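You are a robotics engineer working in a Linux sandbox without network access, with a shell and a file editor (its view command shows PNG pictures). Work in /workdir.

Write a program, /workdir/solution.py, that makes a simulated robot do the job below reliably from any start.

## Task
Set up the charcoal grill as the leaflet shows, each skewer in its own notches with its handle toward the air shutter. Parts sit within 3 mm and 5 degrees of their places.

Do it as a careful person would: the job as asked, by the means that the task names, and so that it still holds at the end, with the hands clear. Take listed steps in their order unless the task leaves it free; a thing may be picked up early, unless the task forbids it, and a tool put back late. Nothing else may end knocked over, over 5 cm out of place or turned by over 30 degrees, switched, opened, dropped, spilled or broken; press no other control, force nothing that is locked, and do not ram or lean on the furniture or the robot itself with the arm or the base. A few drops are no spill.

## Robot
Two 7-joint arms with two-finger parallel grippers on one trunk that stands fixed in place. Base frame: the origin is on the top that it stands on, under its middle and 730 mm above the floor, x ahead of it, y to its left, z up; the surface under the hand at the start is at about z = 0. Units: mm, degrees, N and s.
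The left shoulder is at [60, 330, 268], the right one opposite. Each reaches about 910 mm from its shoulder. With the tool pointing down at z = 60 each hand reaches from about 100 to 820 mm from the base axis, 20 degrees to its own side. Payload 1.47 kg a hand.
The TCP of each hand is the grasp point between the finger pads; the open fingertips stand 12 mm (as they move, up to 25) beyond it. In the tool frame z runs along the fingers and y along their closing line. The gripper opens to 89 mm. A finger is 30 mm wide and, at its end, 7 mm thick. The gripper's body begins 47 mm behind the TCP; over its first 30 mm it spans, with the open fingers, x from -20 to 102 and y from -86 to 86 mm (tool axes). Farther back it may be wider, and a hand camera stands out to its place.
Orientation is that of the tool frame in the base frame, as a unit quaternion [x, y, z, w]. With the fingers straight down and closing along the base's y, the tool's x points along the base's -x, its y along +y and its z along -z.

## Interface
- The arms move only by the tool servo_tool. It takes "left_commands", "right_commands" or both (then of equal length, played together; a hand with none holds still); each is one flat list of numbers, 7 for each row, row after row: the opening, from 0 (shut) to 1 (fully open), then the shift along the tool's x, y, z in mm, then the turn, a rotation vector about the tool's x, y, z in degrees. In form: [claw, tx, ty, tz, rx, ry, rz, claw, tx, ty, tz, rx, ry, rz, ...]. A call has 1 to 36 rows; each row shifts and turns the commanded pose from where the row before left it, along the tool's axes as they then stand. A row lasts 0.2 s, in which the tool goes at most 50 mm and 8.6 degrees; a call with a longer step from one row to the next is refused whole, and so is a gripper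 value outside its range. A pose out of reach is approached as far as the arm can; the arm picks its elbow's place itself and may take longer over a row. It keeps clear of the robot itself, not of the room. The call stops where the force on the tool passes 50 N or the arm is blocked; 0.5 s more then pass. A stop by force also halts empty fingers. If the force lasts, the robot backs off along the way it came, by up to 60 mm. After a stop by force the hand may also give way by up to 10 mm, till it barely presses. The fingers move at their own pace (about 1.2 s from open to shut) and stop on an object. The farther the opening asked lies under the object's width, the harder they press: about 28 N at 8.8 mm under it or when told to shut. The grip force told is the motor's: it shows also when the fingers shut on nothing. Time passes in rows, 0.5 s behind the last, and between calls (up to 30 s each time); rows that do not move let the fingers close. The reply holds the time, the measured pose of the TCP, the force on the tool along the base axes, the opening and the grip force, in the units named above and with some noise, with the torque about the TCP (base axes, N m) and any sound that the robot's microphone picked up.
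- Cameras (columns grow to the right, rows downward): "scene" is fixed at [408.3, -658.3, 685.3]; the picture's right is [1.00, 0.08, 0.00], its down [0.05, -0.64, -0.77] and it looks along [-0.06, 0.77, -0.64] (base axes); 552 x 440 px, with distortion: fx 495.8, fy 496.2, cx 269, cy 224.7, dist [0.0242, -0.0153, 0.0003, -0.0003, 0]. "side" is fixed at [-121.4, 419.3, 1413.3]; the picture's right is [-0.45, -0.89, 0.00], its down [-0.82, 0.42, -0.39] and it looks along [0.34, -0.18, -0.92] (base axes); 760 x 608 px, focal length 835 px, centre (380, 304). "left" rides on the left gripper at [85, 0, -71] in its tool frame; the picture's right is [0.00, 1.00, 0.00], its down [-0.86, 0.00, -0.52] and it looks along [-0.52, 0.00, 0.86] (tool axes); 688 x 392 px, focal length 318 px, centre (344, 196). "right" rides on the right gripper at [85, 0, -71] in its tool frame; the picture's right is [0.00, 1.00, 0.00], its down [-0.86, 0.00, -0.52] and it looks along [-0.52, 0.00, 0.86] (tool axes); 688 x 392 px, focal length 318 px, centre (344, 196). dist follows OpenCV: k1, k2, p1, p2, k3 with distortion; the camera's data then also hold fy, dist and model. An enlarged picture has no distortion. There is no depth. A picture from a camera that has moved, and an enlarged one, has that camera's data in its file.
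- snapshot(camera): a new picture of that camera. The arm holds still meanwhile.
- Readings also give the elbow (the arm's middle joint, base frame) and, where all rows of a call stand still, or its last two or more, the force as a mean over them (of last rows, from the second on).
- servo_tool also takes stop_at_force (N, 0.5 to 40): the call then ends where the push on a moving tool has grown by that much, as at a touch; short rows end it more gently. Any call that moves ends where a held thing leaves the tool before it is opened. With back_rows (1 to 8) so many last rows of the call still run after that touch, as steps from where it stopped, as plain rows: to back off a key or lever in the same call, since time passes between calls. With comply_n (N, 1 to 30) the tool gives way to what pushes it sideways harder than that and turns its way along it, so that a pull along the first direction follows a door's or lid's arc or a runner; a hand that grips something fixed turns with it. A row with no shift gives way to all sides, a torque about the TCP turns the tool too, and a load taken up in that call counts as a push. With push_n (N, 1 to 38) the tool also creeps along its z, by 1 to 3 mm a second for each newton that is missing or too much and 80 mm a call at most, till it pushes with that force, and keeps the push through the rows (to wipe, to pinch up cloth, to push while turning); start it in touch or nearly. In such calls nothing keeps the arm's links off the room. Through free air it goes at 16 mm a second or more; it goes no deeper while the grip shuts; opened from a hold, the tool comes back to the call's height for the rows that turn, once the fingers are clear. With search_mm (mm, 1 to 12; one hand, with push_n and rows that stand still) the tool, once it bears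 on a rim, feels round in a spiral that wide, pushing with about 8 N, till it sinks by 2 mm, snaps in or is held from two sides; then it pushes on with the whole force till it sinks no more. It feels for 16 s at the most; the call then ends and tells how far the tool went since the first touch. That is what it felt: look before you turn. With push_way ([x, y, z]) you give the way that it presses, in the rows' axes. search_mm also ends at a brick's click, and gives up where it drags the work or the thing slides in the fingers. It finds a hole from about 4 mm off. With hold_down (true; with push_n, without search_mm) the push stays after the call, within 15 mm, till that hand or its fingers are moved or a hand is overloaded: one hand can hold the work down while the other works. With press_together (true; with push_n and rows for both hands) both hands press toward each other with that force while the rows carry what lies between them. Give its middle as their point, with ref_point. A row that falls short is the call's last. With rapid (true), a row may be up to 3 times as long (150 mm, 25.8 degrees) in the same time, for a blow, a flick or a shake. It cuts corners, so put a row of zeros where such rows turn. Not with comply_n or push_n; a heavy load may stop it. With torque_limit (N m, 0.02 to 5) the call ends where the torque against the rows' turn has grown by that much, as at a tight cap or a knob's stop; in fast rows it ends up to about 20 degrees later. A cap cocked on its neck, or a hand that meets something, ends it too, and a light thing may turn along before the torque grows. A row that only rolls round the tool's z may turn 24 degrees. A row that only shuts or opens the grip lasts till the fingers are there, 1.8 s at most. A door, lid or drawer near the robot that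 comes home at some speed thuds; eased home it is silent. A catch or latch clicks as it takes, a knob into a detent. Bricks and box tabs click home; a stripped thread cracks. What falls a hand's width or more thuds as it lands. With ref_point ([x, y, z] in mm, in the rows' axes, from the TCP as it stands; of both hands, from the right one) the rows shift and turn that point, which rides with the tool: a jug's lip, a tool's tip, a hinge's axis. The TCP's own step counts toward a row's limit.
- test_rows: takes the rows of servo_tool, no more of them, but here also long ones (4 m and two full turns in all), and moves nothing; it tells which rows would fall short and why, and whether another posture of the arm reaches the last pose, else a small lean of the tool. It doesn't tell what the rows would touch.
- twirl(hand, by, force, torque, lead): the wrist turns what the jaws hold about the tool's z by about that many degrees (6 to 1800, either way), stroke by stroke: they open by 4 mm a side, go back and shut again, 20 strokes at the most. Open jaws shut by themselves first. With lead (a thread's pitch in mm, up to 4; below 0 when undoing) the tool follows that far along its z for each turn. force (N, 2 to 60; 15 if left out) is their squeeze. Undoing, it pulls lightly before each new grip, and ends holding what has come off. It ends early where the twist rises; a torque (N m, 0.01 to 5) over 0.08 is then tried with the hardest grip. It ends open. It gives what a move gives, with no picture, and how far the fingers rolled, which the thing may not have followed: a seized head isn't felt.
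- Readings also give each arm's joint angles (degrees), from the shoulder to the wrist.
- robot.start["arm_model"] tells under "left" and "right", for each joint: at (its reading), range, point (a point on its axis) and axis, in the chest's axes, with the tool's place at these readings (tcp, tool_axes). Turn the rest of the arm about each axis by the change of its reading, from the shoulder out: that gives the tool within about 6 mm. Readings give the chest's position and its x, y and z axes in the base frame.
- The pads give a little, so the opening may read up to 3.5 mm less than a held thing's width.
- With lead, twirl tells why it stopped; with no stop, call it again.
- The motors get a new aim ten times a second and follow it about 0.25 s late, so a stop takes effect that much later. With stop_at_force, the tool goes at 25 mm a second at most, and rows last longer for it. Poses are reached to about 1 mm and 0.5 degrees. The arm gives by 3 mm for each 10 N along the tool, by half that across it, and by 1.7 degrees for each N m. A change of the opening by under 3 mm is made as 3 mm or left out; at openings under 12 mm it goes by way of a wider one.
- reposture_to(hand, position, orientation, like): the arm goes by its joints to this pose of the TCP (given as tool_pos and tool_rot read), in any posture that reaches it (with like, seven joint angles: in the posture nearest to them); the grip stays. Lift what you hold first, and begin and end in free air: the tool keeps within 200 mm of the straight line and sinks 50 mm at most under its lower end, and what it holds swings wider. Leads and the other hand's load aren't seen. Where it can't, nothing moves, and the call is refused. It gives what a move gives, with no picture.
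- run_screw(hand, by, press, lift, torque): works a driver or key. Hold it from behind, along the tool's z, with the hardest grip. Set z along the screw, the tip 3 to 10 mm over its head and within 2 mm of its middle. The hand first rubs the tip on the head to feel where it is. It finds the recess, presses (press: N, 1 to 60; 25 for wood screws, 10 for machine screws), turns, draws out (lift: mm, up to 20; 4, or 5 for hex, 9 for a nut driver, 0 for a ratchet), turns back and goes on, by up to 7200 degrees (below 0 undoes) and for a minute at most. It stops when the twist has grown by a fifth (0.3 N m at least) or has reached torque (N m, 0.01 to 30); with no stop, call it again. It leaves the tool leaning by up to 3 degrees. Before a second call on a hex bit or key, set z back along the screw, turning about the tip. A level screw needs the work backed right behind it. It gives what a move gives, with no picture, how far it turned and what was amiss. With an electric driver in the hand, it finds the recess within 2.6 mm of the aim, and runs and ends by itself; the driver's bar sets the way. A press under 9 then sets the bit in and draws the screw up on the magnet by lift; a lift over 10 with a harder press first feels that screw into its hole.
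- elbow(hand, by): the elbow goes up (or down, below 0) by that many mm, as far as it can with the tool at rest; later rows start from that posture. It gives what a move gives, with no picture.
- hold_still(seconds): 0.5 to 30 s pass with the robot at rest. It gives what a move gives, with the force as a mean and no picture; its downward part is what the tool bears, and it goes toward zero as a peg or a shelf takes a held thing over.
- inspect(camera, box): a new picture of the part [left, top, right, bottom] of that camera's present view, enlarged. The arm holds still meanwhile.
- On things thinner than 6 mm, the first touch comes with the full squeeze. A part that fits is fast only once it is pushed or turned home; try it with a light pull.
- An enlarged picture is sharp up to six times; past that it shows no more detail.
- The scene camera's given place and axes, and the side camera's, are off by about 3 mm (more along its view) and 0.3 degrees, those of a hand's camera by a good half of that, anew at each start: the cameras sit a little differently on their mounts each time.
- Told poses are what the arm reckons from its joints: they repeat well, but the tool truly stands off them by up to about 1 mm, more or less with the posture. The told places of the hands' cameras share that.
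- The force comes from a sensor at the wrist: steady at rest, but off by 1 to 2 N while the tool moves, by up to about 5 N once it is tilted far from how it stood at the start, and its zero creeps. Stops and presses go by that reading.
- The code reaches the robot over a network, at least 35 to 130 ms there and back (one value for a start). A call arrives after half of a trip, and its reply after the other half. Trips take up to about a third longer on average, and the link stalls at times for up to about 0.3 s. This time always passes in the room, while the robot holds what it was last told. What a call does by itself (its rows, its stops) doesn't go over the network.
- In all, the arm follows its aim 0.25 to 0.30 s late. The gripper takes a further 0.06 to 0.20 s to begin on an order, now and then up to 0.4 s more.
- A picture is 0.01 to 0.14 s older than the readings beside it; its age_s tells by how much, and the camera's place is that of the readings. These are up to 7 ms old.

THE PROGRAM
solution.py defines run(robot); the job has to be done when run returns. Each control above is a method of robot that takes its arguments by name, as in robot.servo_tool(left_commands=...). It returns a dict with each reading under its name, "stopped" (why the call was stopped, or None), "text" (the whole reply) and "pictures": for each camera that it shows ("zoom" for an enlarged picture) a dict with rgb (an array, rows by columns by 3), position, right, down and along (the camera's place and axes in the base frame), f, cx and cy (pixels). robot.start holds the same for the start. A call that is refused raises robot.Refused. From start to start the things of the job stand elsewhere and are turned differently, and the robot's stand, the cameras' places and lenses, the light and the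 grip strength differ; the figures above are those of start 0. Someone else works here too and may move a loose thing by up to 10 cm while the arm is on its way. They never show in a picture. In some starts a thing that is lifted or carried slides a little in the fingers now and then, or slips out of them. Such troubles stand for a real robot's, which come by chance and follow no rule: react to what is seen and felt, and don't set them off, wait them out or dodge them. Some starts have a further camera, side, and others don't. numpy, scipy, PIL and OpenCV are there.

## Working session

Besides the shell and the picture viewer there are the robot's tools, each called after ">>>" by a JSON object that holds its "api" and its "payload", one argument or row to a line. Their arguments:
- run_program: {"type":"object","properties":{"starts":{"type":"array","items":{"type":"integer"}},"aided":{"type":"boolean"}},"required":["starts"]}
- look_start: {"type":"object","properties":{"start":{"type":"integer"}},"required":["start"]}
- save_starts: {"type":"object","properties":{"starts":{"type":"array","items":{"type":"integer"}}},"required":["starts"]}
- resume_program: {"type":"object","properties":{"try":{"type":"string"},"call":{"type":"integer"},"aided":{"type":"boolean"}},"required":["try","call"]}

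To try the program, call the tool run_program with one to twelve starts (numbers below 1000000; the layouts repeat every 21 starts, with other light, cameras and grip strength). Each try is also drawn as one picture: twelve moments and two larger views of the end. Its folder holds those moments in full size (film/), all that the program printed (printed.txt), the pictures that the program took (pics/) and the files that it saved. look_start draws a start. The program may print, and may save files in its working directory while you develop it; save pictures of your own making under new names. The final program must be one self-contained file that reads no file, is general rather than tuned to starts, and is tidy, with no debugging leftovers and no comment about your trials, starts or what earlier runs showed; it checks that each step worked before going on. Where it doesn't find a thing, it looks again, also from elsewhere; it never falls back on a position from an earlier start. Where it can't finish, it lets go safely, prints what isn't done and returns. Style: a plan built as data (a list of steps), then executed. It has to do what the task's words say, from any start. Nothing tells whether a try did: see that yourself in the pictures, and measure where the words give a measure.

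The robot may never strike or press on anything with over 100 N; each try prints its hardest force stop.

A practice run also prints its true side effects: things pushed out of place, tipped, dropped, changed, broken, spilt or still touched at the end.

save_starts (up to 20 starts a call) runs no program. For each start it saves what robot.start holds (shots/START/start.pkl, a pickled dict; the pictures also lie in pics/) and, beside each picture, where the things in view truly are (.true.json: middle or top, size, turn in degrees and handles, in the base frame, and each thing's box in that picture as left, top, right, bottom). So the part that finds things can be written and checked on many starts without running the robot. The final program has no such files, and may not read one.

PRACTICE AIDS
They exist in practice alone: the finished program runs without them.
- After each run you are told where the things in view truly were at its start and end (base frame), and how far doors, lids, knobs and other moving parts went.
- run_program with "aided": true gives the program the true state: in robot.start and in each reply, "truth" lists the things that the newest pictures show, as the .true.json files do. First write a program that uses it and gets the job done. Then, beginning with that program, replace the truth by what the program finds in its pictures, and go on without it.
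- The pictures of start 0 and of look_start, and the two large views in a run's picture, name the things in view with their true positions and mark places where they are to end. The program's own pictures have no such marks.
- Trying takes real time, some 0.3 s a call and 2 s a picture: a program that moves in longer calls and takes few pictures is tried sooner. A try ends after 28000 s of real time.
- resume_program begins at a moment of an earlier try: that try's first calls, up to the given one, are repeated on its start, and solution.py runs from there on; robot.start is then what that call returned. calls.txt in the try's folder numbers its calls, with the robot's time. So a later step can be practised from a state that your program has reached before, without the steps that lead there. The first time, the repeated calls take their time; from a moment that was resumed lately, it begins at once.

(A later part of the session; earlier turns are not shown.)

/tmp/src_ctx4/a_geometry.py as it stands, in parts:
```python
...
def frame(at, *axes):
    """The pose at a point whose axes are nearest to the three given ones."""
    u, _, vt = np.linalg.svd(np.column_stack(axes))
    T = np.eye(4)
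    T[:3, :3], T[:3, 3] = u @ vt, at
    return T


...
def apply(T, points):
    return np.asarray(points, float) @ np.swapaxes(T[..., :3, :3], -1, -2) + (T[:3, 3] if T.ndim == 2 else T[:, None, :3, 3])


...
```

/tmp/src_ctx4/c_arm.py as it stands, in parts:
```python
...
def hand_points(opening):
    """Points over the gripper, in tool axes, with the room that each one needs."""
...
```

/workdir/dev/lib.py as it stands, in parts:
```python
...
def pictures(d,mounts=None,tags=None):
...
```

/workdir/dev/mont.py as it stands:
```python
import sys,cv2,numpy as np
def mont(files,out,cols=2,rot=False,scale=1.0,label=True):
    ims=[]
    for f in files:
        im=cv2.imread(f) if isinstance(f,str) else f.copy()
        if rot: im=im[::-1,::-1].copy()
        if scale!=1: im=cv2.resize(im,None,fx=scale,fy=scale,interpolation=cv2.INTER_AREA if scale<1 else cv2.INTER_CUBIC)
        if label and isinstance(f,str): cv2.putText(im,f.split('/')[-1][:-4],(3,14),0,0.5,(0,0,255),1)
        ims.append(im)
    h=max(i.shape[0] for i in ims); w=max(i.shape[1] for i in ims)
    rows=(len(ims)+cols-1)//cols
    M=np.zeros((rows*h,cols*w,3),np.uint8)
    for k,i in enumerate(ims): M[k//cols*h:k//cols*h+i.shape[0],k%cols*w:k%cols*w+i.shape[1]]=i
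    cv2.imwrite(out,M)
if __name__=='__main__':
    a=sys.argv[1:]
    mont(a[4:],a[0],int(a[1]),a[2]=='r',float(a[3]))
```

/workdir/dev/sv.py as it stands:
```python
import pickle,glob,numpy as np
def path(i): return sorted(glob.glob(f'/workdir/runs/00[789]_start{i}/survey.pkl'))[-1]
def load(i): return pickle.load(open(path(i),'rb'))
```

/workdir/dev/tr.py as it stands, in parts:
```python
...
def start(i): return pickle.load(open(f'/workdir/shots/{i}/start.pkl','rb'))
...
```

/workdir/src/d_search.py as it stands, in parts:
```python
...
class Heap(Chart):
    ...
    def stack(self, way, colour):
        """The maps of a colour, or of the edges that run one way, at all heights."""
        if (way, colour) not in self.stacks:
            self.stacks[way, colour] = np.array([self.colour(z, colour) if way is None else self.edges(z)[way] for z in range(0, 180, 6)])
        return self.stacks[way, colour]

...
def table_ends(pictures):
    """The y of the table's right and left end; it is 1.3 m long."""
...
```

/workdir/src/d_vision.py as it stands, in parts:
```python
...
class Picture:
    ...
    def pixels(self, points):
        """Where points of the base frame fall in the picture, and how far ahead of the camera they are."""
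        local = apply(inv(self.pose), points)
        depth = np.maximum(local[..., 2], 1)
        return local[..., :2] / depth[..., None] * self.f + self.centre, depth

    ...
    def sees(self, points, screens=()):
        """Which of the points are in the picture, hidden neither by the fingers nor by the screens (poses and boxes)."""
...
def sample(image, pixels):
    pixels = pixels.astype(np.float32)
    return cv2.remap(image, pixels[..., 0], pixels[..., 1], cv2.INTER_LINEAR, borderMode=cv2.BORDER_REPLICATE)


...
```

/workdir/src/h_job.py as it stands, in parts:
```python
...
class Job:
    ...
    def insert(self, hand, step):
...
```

View /workdir/v/a.png

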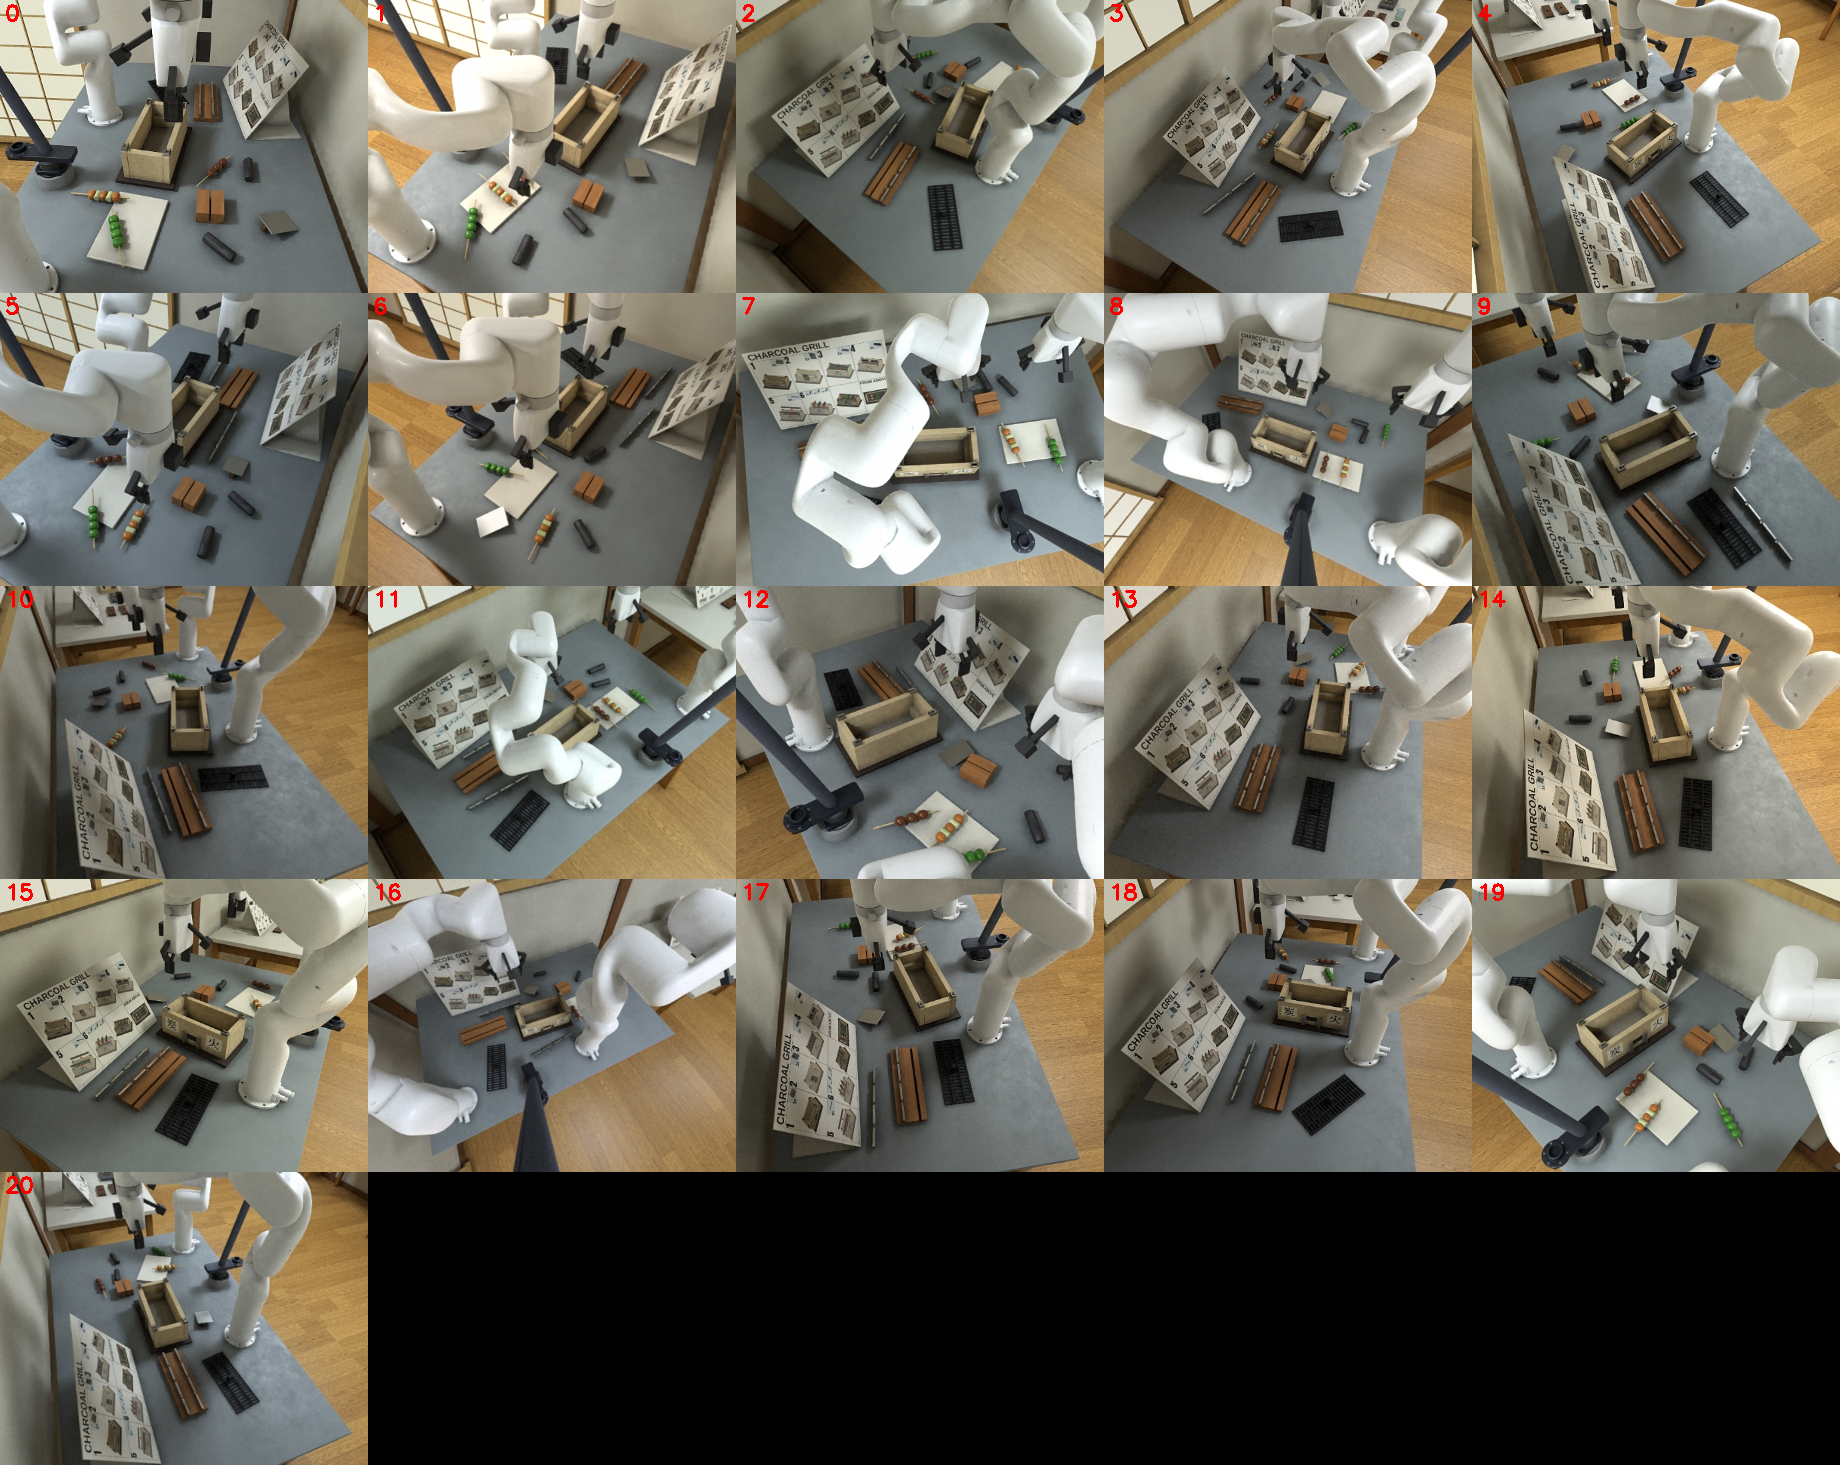

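```bash
cd /workdir; cat dev/t_find.py; cat dev/lib.py | head -70; cat dev/hooks.py
```

```text
from lib import *
import lib
mounts=pickle.load(open('dev/mounts.pkl','rb'))
def tp(t):
    n=t['name']; c=t['centre']; B=pose(c,z=t['yaw']); G=pose([*c[:2],0],z=t['yaw'])
    if 'grill' in n: return G@pose([0,4,0])
    if 'leaflet' in n: return G@pose([0,-96.5,5],x=60)
    if n in('rail holder','shutter stand','skewer plate'): return G
    if 'grate' in n: return B@pose([0,0,-16])
    if 'rail' in n: return B@pose([0,0,-12])
    if 'shutter' in n: return pose(c,x=73,z=t['yaw'])@pose([0,11.5,-46])
    if 'charc' in n: return B@pose(z=90)
    return B@pose([0,14,0])
ORDER=[('clay table grill',GRILL),('leaflet',LEAFLET),('rail holder',HOLDER),('shutter stand',STAND),('skewer plate',PLATE),('iron fire grate',GRATE),('pepper skewer',PEPPER),('chicken skewer',CHICKEN),('meatball skewer',MEATBALL),('notched rail',RAIL),('notched rail',RAIL),('charcoal stick',CHARCOAL),('charcoal stick',CHARCOAL),('air shutter',SHUTTER)]
def err(K,T,ts):
    e=[offset(tp(t)@S,T) for t in ts for S in (K.twins if 'skewer' not in t['name'][5:] else (AS_IS,pose([0,-28,0],z=180)))]; e=min(e,key=lambda o:norm(o[:3])+abs(o[5])+abs(o[4])); return norm(e[:3]),max(abs(e[5]),abs(e[4]))
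def test(i,ps,tru):
    t0=time.time(); known=[]; out=[]; items=[]
    ends=table_ends(ps)
    for k,(n,K) in enumerate(ORDER):
        lib.DEBUG=[0]
        s,T=(find(K,ps,(20,ends[0]+20),(705,ends[1]-20),known,known if K.grasps else ())+[(0,None)])[0]
        if T is None: out.append(f'{n[:7]} NONE!!'); continue
        e=err(K,T,tru[n]); bad=e[0]>6 or e[1]>4
        alt=[a*c/(c+15)*b**.5 for a,c,b,_,F in lib.DEBUG[1:] if not any(norm(offset(T@S,F)[:3])<12 and norm(offset(T@S,F)[3:])<15 for S in K.twins)]
        out.append(f'{n[:4]} {100*s:.0f}/{100*max(alt+[0]):.0f}'+(f' BAD({e[0]:.0f},{e[1]:.0f})' if bad else f'~{e[0]:.0f}' if e[0]>2.5 else ''))
        known.append(Thing(n,K,T)); items.append((K.shape,T))
    print(i,f'{time.time()-t0:.0f}s',*ends,' '.join(out),flush=True)
    mont([overlay(p,items) for p in ps],f'v/f{i}.png',2)
if __name__=='__main__':
  for i in map(int,sys.argv[1:]):
    d=sv.load(i); ps=pictures(d,mounts[i],('overview',))
    tru=dict(d['truth']); tru['clay table grill']=[t for p in ps for t in p.truth if 'grill' in t['name']][:1]
    test(i,ps,tru)
import sys,os; sys.path.insert(0,'/workdir/dev')
for _f in ('a_geometry','b_shapes','c_arm','c_things','d_vision','d_search','f_body','g_scene','h_job'):
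    _p=os.environ.get('SRC','/workdir/src')+f'/{_f}.py'
    if os.path.exists(_p): exec(compile(open(_p).read(),_p,'exec'))
import sv,pickle,time
from mont import mont
np.set_printoptions(precision=2,suppress=True,linewidth=200)
DEBUG=None
def note(*a): print(*a)
def trace(*a): pass
def landed(*a): pass
def keep(*a): pass
def report(t,s): print('seen',t.name,t.pose[:3,3],round(heading(t.pose[:,0]),1),round(s,2))
def pictures(d,mounts=None,tags=None):
    out=[]
    for h in ('left','right'):
        ps=[]
        for e in d['log']:
            if e['hand']==h and (tags is None or e['tag'] in tags or e['tag']=='overview'):
                p=Picture(e['shot'],e['tool'],e['opening'],mounts[h] if mounts else CAMERA); p.tag=e['tag']; p.hand=h; p.rgb=e['shot']['rgb']; p.truth=e['truth'] or []; p.opening=e['opening']; ps.append(p)
        t=table_colour([p for p in ps if p.tag=='overview'])
        for p in ps: p.balance(t)
        out+=[p for p in ps if tags is None or p.tag in tags]
    return out
def overlay(p,items,zoom=1,screens=(),crop=None,fingers=True):
    im=(255*(p.rgb[:,:,::-1]/255.)**.7).astype(np.uint8)
    if zoom!=1: im=cv2.resize(im,None,fx=zoom,fy=zoom,interpolation=cv2.INTER_CUBIC)
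    allp=[]
    for shape,T in items:
        t=Traces(p,shape,T,screens,2)
        if not len(t.index): continue
        e,v,w=t.nearest(.4); P=(t.pixels+.5)*zoom-.5; allp.append(P)
        for a,n,vv in zip(P,t.normals,v):
            tt=n[::-1]*[1,-1]*1.2*zoom**.5; cv2.line(im,tuple(((a-tt)*16).astype(int)),tuple(((a+tt)*16).astype(int)),(0,255,0) if vv>.2 else (0,0,255),1,cv2.LINE_AA,4)
    if crop and allp:
        c=(np.vstack(allp).min(0)+np.vstack(allp).max(0))/2; w,h=crop
        x=int(np.clip(c[0]-w/2,0,max(0,im.shape[1]-w))); y=int(np.clip(c[1]-h/2,0,max(0,im.shape[0]-h))); im=im[y:y+h,x:x+w]
    return im
def geofit(make,par,free,groups,rounds,sig,fingers=True,prior=3.):
    """groups: [T, pictures, screens]; each group's pose is free within sig (base axes about its origin). Schur per group."""
    par0=dict(par); T0=[g[0].copy() for g in groups]; mv=[np.zeros(6) for g in groups]; sig=np.array(sig,float)
    for tol in rounds:
        S=make(par); D=[]
        for k in free:
            for h in (.01,-.01,.001,-.001):
                s=make({**par,k:par[k]+h})
                if s.edges.shape==S.edges.shape and np.abs(s.edges-S.edges).max()<.2: break
            else: s=S; print('stuck',k)
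            D.append((s.edges-S.edges)/h)
        n=len(free); H=np.eye(n)/prior**2; b=-np.array([par[k]-par0[k] for k in free])/prior**2; keep=[]; Q=[]
        for gi,(T,pics,scr) in enumerate(groups):
            Hg=np.zeros((n+6,n+6)); bg=np.zeros(n+6); about=pose(T0[gi][:3,3]) if len(sig)==6 else T0[gi]
            for p in pics:
                t=Traces(p,S,T,scr,max(2,2*tol))
                if not len(t.index): continue
                e,v,w=t.nearest(tol); sl=t.sides@T[:3,:3]; E=S.edges[t.index]; Pl=apply(inv(T),t.points)
                o=(unit(Pl-E[:,:3])*sl).sum(1)
                J=np.c_[np.array([(d[t.index,:3]*sl).sum(1)+d[t.index,12]*o for d in D]).reshape(n,len(e)).T,t.rates(about)]
                Hg+=J.T@(w[:,None]*J); bg+=J.T@(w*e); Q.append(v.mean())
            A=inv(Hg[n:,n:]+np.diag(sig[:6]**-2.)); r=bg[n:]-mv[gi]/sig[:6]**2; B=Hg[:n,n:]
            H+=Hg[:n,:n]-B@A@B.T; b+=bg[:n]-B@A@r; keep.append((A,B,r,about))
        x=np.linalg.solve(H,b) if n else np.zeros(0)
        for k,d in zip(free,x): par[k]+=d
        for gi,(A,B,r,about) in enumerate(keep):
            mv[gi]+=A@(r-B.T@x); groups[gi][0]=about@nudge(mv[gi])@inv(about)@T0[gi]
    if n: print(' '.join(f'{k}={par[k]:.2f}({s:.2f})' for k,s in zip(free,np.sqrt(np.diag(inv(H))))))
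    print('quality',np.mean(Q).round(3),'moved mean',np.mean(mv,0),'sd',np.std(mv,0))


import pickle, time, traceback, sys
np.set_printoptions(precision=2, suppress=True, linewidth=220)
DEBUG = None
LOG = open('log.txt', 'w'); KEPT = []; STATE = dict(clock=0, truth={}, calls=0, cpu=time.process_time())
def note(*a):
    print(f"[{STATE['calls']} {STATE['clock']:.0f}s]", *[round(float(x), 2) if isinstance(x, (float, np.floating)) else x for x in a], file=LOG, flush=True)
def trace(body, control, arguments, reply):
    STATE['clock'] = reply['clock']; STATE['calls'] += 1
    if reply['stopped'] and 'stop_at_force' not in arguments: note('STOPPED', control, reply['stopped'])
    with open('replies.txt', 'a') as f: print(STATE['calls'], control, {k: (len(v) // 7, np.round(v[:7], 2).tolist()) if 'commands' in k else v for k, v in arguments.items() if k not in ('like', 'position', 'orientation')}, reply['text'].replace('\n', ' | '), file=f)
def keep(eyes, hand, picture):
    STATE['calls'] += 1
    with open('kept.pkl', 'ab') as f:
        pickle.dump(dict(call=STATE['calls'], hand=hand.name, tool=picture.tool, opening=hand.opening, mount=hand.mount, table=hand.table_colour, joints=[h.joints for h in eyes.body.hands],
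                         load=hand.load and eyes.things.index(hand.load), bounds=(eyes.low,eyes.high), walls=eyes.body.walls, things=[(t.name, t.pose, t.seated) for t in eyes.things]), f)
def landed(hand, before, goal, stopped, options):
    with open('landed.pkl', 'ab') as f: pickle.dump((STATE['calls'], hand.name, before, goal, hand.tool, stopped, options), f)
def report(thing, sureness):
    note('seen', thing.name, thing.pose[:3, 3].round(1), round(heading(thing.pose[:, 0]), 1), 'up', thing.pose[2, :3], sureness)
_run = run
def run(robot):
    try: _run(robot)
    except Exception:
        print(traceback.format_exc()[-700:]); note(traceback.format_exc())
    note('cpu', time.process_time() - STATE['cpu'])
```

View /workdir/runs/042_start28/film/09_1423s.png

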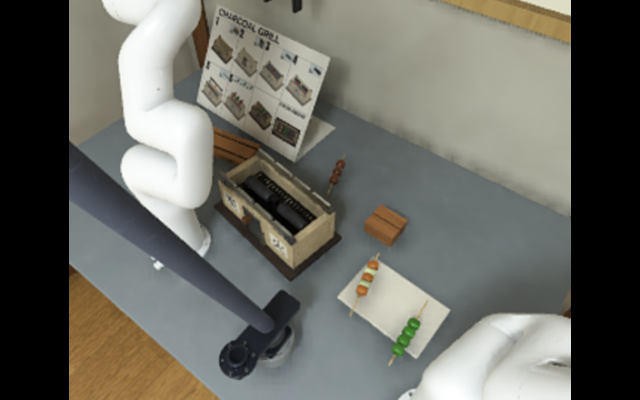

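```bash
cd /workdir; cat > dev/t_edge.py <<'E'
from lib import *
mounts=pickle.load(open('dev/mounts.pkl','rb'))
ims=[]
for i in map(int,sys.argv[1:]):
    d=sv.load(i); ps=pictures(d,mounts[i],('overview',))
    xs=np.arange(560,860,2.); ys=np.arange(-650,950,2.)
    G=np.stack(np.meshgrid(xs,ys,[0.],indexing='ij'),-1)[:,:,0]
    acc=np.zeros((*G.shape[:2],3)); n=np.zeros(G.shape[:2])
    for p in ps:
        s=p.sees(G.reshape(-1,3)).reshape(G.shape[:2]); px,_=p.pixels(G)
        acc+=s[...,None]*sample(np.float32(p.rgb),px); n+=s
    im=(255*(acc/np.maximum(n,1)[...,None]/255)**.7).astype(np.uint8)[:,:,::-1].copy()
    for x in (650,700,750,800): im[int((x-560)/2),::12]=(0,0,255)
    im=im[::-1,::-1].copy()
    cv2.putText(im,f'{i} {table_ends(ps)} leaf {[t["centre"][:2] for t in d["truth"]["leaflet"]]}',(3,14),0,.5,(0,0,255),1)
    ims.append(im)
mont(ims,'v/a.png',2)
E
dev/py dev/t_edge.py $(seq 0 20)
```

```text
(no output)
```

View /workdir/v/a.png

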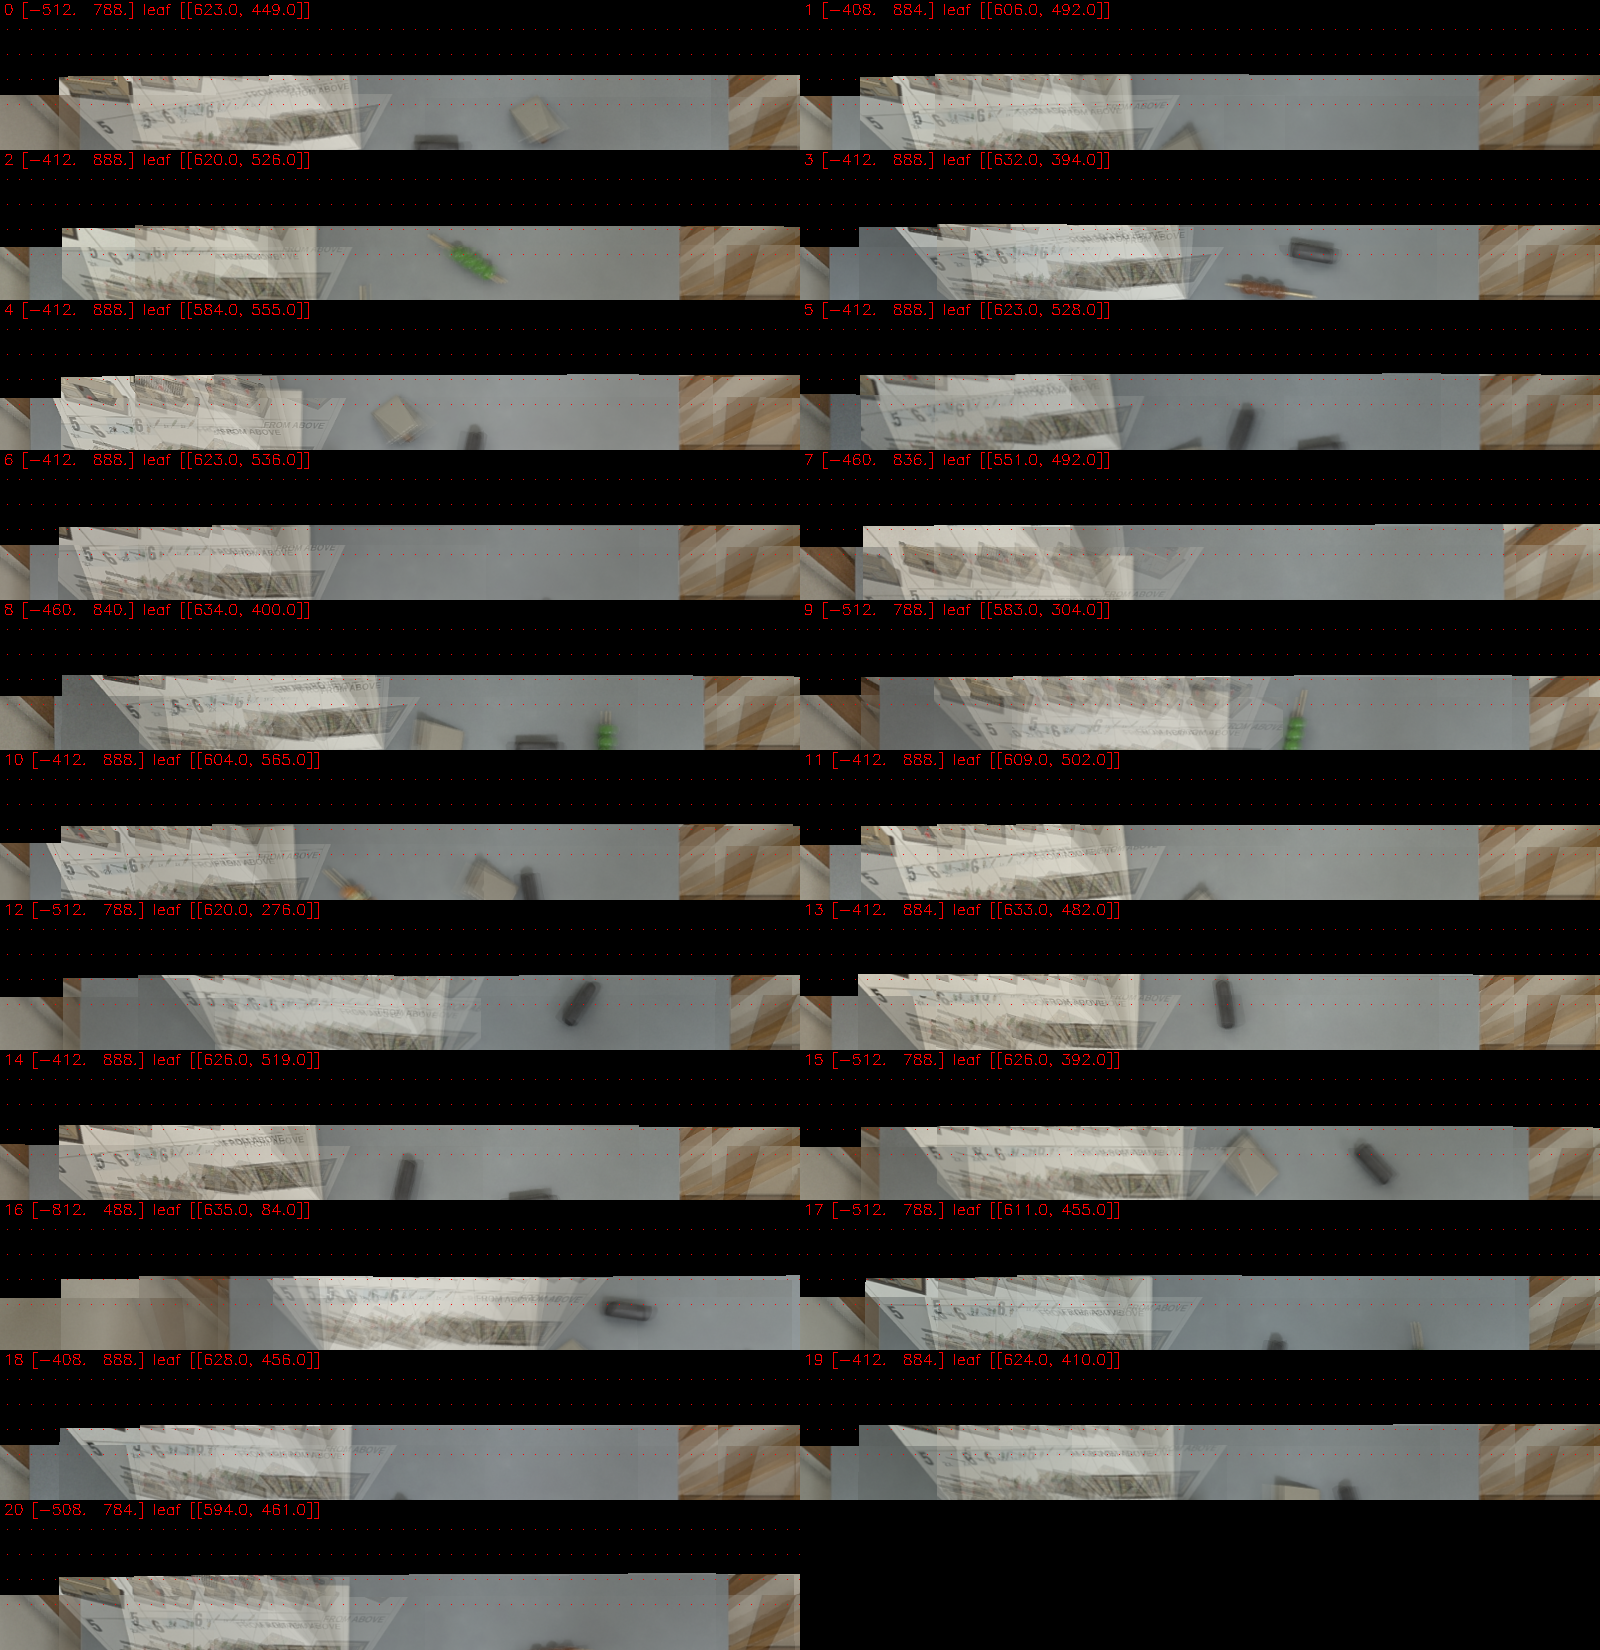

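```bash
cd /workdir; cat shots/28/pics/000_scene.json; cat > dev/t_edge2.py <<'E'
from lib import *
import json
def cam(i,name):
    j=json.load(open(f'shots/{i}/pics/000_{name}.json')); im=cv2.imread(f'shots/{i}/pics/000_{name}.png')
    return j,im
def proj(j,P):
    R=np.array([j['right'],j['down'],j['along']]); L=(P-np.array(j['position']))@R.T
    x,y=L[...,0]/L[...,2],L[...,1]/L[...,2]; r2=x*x+y*y
    k=j.get('dist',[0]*5); k=k or [0]*5
    s=1+k[0]*r2+k[1]*r2**2+k[4]*r2**3
    xd=x*s+2*k[2]*x*y+k[3]*(r2+2*x*x); yd=y*s+k[2]*(r2+2*y*y)+2*k[3]*x*y
    px=np.stack([xd*j['f']+j['cx']-.5,yd*j.get('fy',j['f'])+j['cy']-.5],-1)
    px[(L[...,2]<10)|(r2>1.5)]=-50
    return px
if __name__=='__main__':
  ims=[]
  for i in map(int,sys.argv[2:]):
    if not os.path.exists(f'shots/{i}/pics/000_{sys.argv[1]}.json'): continue
    j,im=cam(i,sys.argv[1])
    xs=np.arange(-200,900,3.); ys=np.arange(-650,950,3.)
    G=np.stack(np.meshgrid(xs,ys,[0.],indexing='ij'),-1)[:,:,0]
    px=np.float32(proj(j,G)); t=cv2.remap(im,px[...,0],px[...,1],cv2.INTER_LINEAR)
    for x in (-100,-50,0,700,750,800): t[int((x+200)/3),::12]=(0,0,255)
    t=t[::-1,::-1].copy(); cv2.putText(t,f'{i}',(3,14),0,.5,(0,0,255),1); ims.append(t)
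  mont(ims,'v/a.png',3)
E
dev/py dev/t_edge2.py scene 0 2 3 4 7 28 9 30 12 16 20 8
```

```text
{"position": [-213.8, -260.0, 890.4], "right": [0.6064, -0.7952, 0.0], "down": [-0.6278, -0.4787, -0.6138], "along": [0.4881, 0.3722, -0.7895], "f": 468.0, "cx": 269.0, "cy": 224.7, "fy": 468.4, "dist": [0.0242, -0.0153, 0.0003, -0.0003, 0], "model": "radial", "age_s": 0.077}
```

View /workdir/v/a.png

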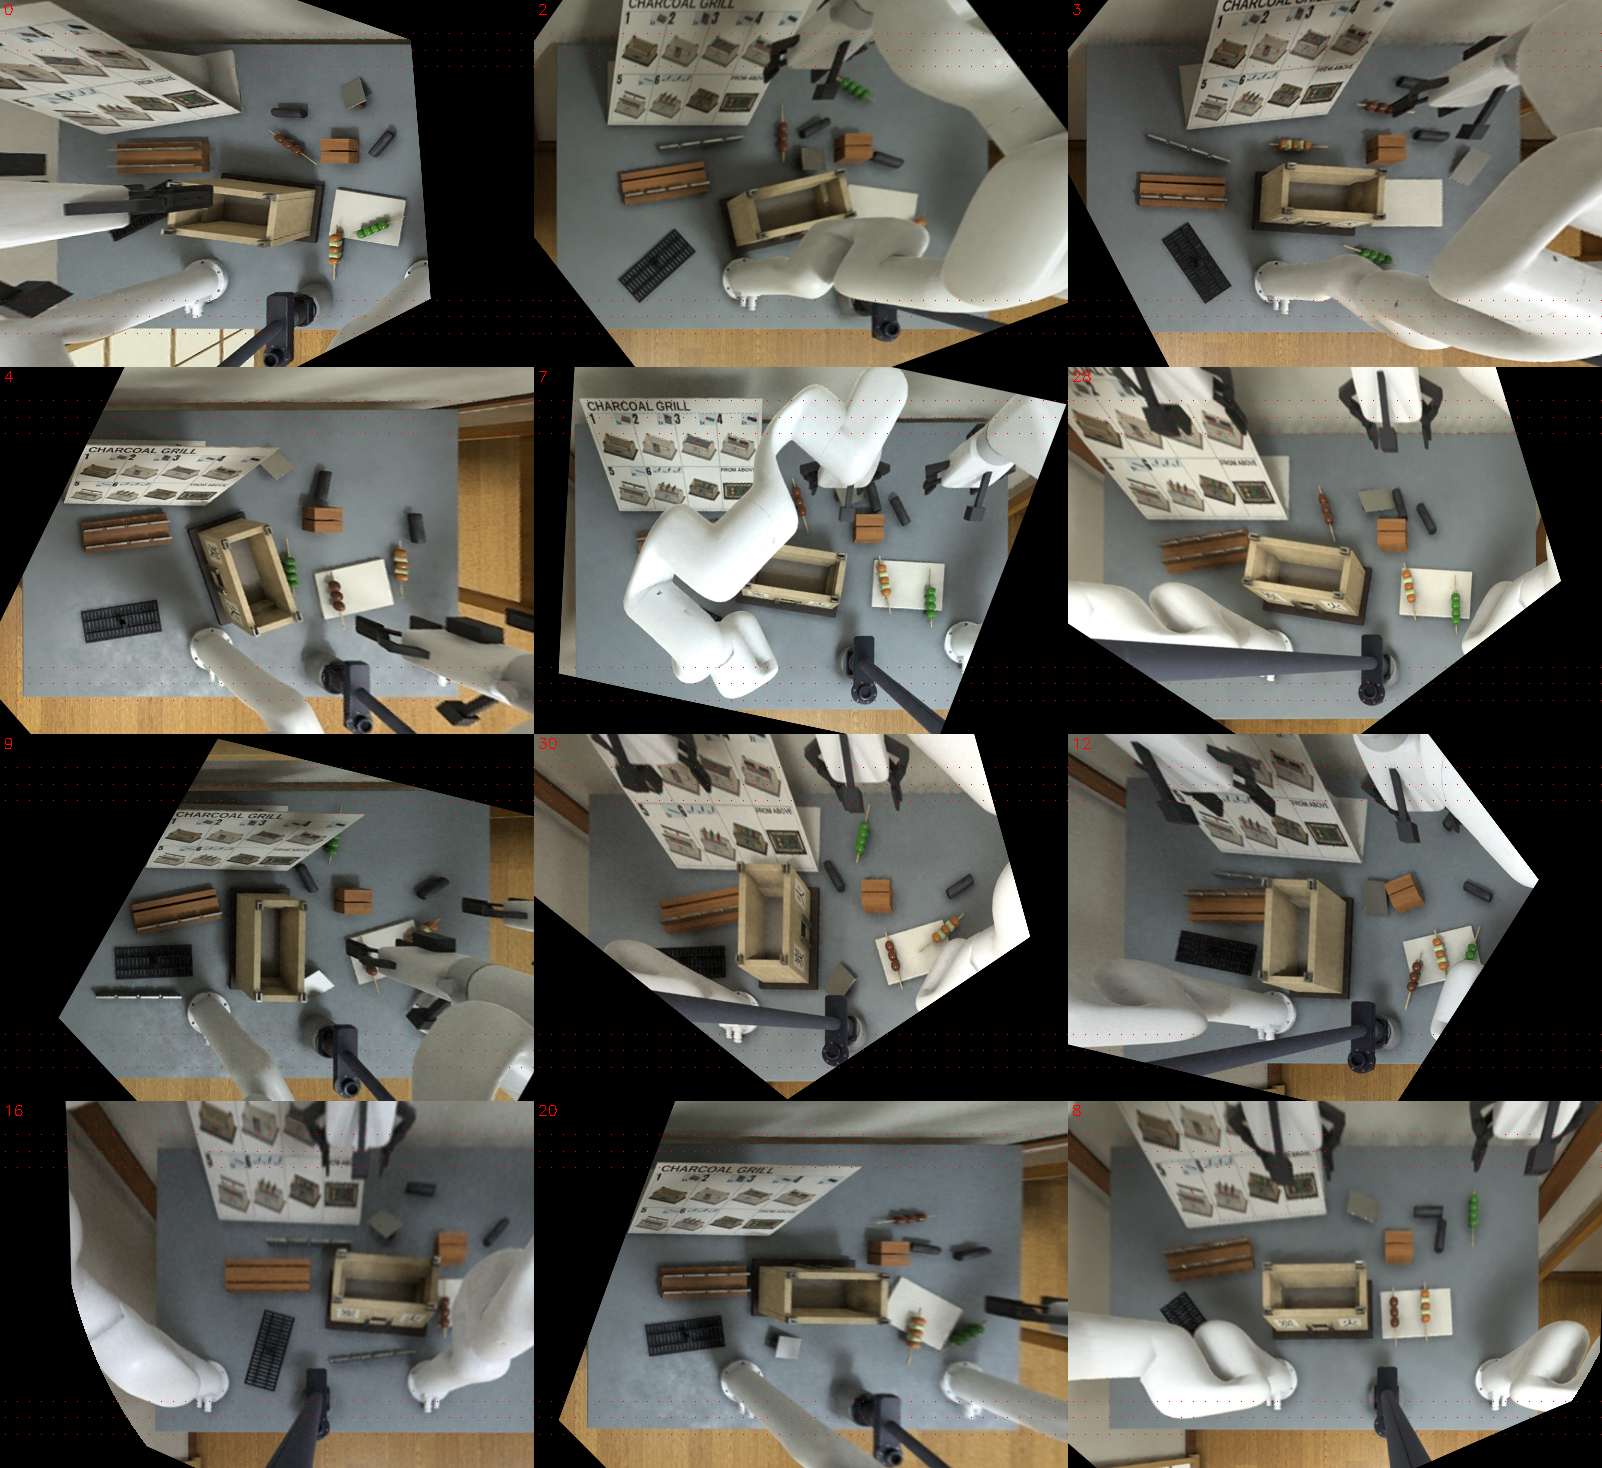

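```bash
cd /workdir; cat > /tmp/h.py <<'E'
import sys; sys.path.insert(0,'/workdir/dev')
from lib import *
import re
for l in open('/workdir/runs/042_start28/replies.txt'):
    n=int(l.split()[0])
    if n in (810,811,812,813,814,815,999,1000,1001):
        h='left' if n<900 else 'right'
        g=lambda k: np.array(eval(re.search(h+'_'+k+r': (\[.*?\])',l).group(1)))
        T=frame(g('tool_pos'),*Rotation.from_quat(g('tool_rot')).as_matrix().T)
        P=apply(T,hand_points(89)[0]); i=P[:,0].argmax()
        print(n,l.split()[1],T[:3,3],'x',T[:3,0],'z',T[:3,2],'far',P[i],'F',g('ft_force'),'M',g('moment'))
E
dev/py /tmp/h.py; cat > /tmp/m.py <<'E'
import cv2,numpy as np,pickle
ims=[]
for i in (0,7,28,9,30,16):
    d=pickle.load(open(f'/workdir/shots/{i}/start.pkl','rb')); print(i,d['left_tool_pos'],d['left_tool_rot'],d['right_tool_pos'],d['right_tool_rot'])
    ims.append(np.hstack([cv2.imread(f'/workdir/shots/{i}/pics/000_{h}.png') for h in ('left','right')]))
cv2.imwrite('/workdir/v/a.png',cv2.resize(np.vstack(ims),None,fx=.75,fy=.75))
P=np.array([[*d['left_tool_pos'],*d['right_tool_pos'],*d['left_tool_rot'],*d['right_tool_rot']] for d in (pickle.load(open(f'/workdir/shots/{i}/start.pkl','rb')) for i in range(40))]); print(P.min(0),P.max(0))
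E
dev/py /tmp/m.py
```

```text
810 reposture_to [447.4 756.7 356.2] x [ 0.93  0.36 -0.04] z [-0.03 -0.04 -1.  ] far [560.81 786.44 439.67] F [ 0.  -0.1  0.5] M [ 0.   -0.01 -0.02]
811 reposture_to [599.4 478.5 355.5] x [ 1.   -0.03 -0.08] z [-0.08 -0.03 -1.  ] far [718.96 493.31 434.22] F [-3.7 -1.1  1.9] M [ 0.12 -0.45 -0.1 ]
812 reposture_to [602.2 445.2 354.2] x [ 1.   -0.03 -0.04] z [-0.04 -0.04 -1.  ] far [718.88 460.75 437.  ] F [-1.1 -0.3  0.8] M [ 0.04 -0.11  0.02]
813 reposture_to [603.7 418.2 349.7] x [ 1.   -0.06 -0.02] z [-0.02 -0.04 -1.  ] far [718.94 429.54 435.16] F [-6.1 -0.1  2.3] M [ 0.03 -0.87  0.24]
814 reposture_to [605.6 379.  343.4] x [ 0.99 -0.13  0.01] z [ 0.01 -0.04 -1.  ] far [718.94 382.18 432.03] F [-1.5 -1.3  0.6] M [ 0.13 -0.08 -0.08]
815 reposture_to [496.2  64.6 284.7] x [ 0.42 -0.9   0.1 ] z [-0.   -0.11 -0.99] far [578.66 103.83 360.75] F [-0.5 -0.2  0.9] M [ 0.02 -0.07 -0.01]
999 reposture_to [ 598.2 -344.5  391.4] x [ 0.99 -0.15  0.  ] z [-0. -0. -1.] far [ 712.02 -346.6   479.46] F [ 0.4 -0.9  0.3] M [ 0.15  0.05 -0.01]
1000 reposture_to [ 610.1 -295.2  380.4] x [ 0.99 -0.11  0.  ] z [-0. -0. -1.] far [ 723.91 -292.74  468.45] F [-0.4 -0.5  0. ] M [ 0.08 -0.03  0.  ]
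1001 reposture_to [ 306.5 -632.6  462.9] x [ 0.49 -0.87 -0.  ] z [-0. -0. -1.] far [ 386.68 -596.09  542.65] F [ 0.4 -0.6  0. ] M [0.08 0.07 0.  ]
0 [365.3, 141.2, 348.6] [0.0, 1.0, 0.0, 0.0] [362.4, -148.3, 374.4] [0.0, 1.0, 0.0, 0.0]
7 [369.9, 127.6, 337.8] [-0.001, 1.0, -0.001, 0.0] [373.8, -116.7, 328.6] [0.0, 1.0, 0.0, 0.0]
28 [345.6, 183.5, 379.3] [0.0, 1.0, 0.0, 0.0] [369.2, -130.4, 330.4] [-0.001, 1.0, 0.0, 0.0]
9 [366.8, 137.7, 343.1] [-0.001, 1.0, 0.001, 0.0] [437.9, -150.3, 292.3] [-0.001, 1.0, 0.0, 0.0]
30 [411.6, 210.9, 312.7] [0.001, 1.0, 0.0, 0.001] [352.5, -170.1, 336.0] [0.0, 1.0, 0.001, 0.0]
16 [385.0, -74.5, 319.8] [-0.003, 1.0, 0.001, -0.001] [68.4, -730.4, 304.0] [0.0, 1.0, 0.0, 0.0]
[ 3.073e+02 -7.450e+01  2.727e+02  6.840e+01 -7.304e+02  2.755e+02
 -3.000e-03  1.000e+00 -1.000e-03 -1.000e-03 -1.000e-03  1.000e+00
 -1.000e-03 -1.000e-03] [ 4.618e+02  4.044e+02  3.813e+02  5.270e+02 -3.580e+01  3.810e+02
  3.000e-03  1.000e+00  1.000e-03  1.000e-03  1.000e-03  1.000e+00
  1.000e-03  1.000e-03]
```

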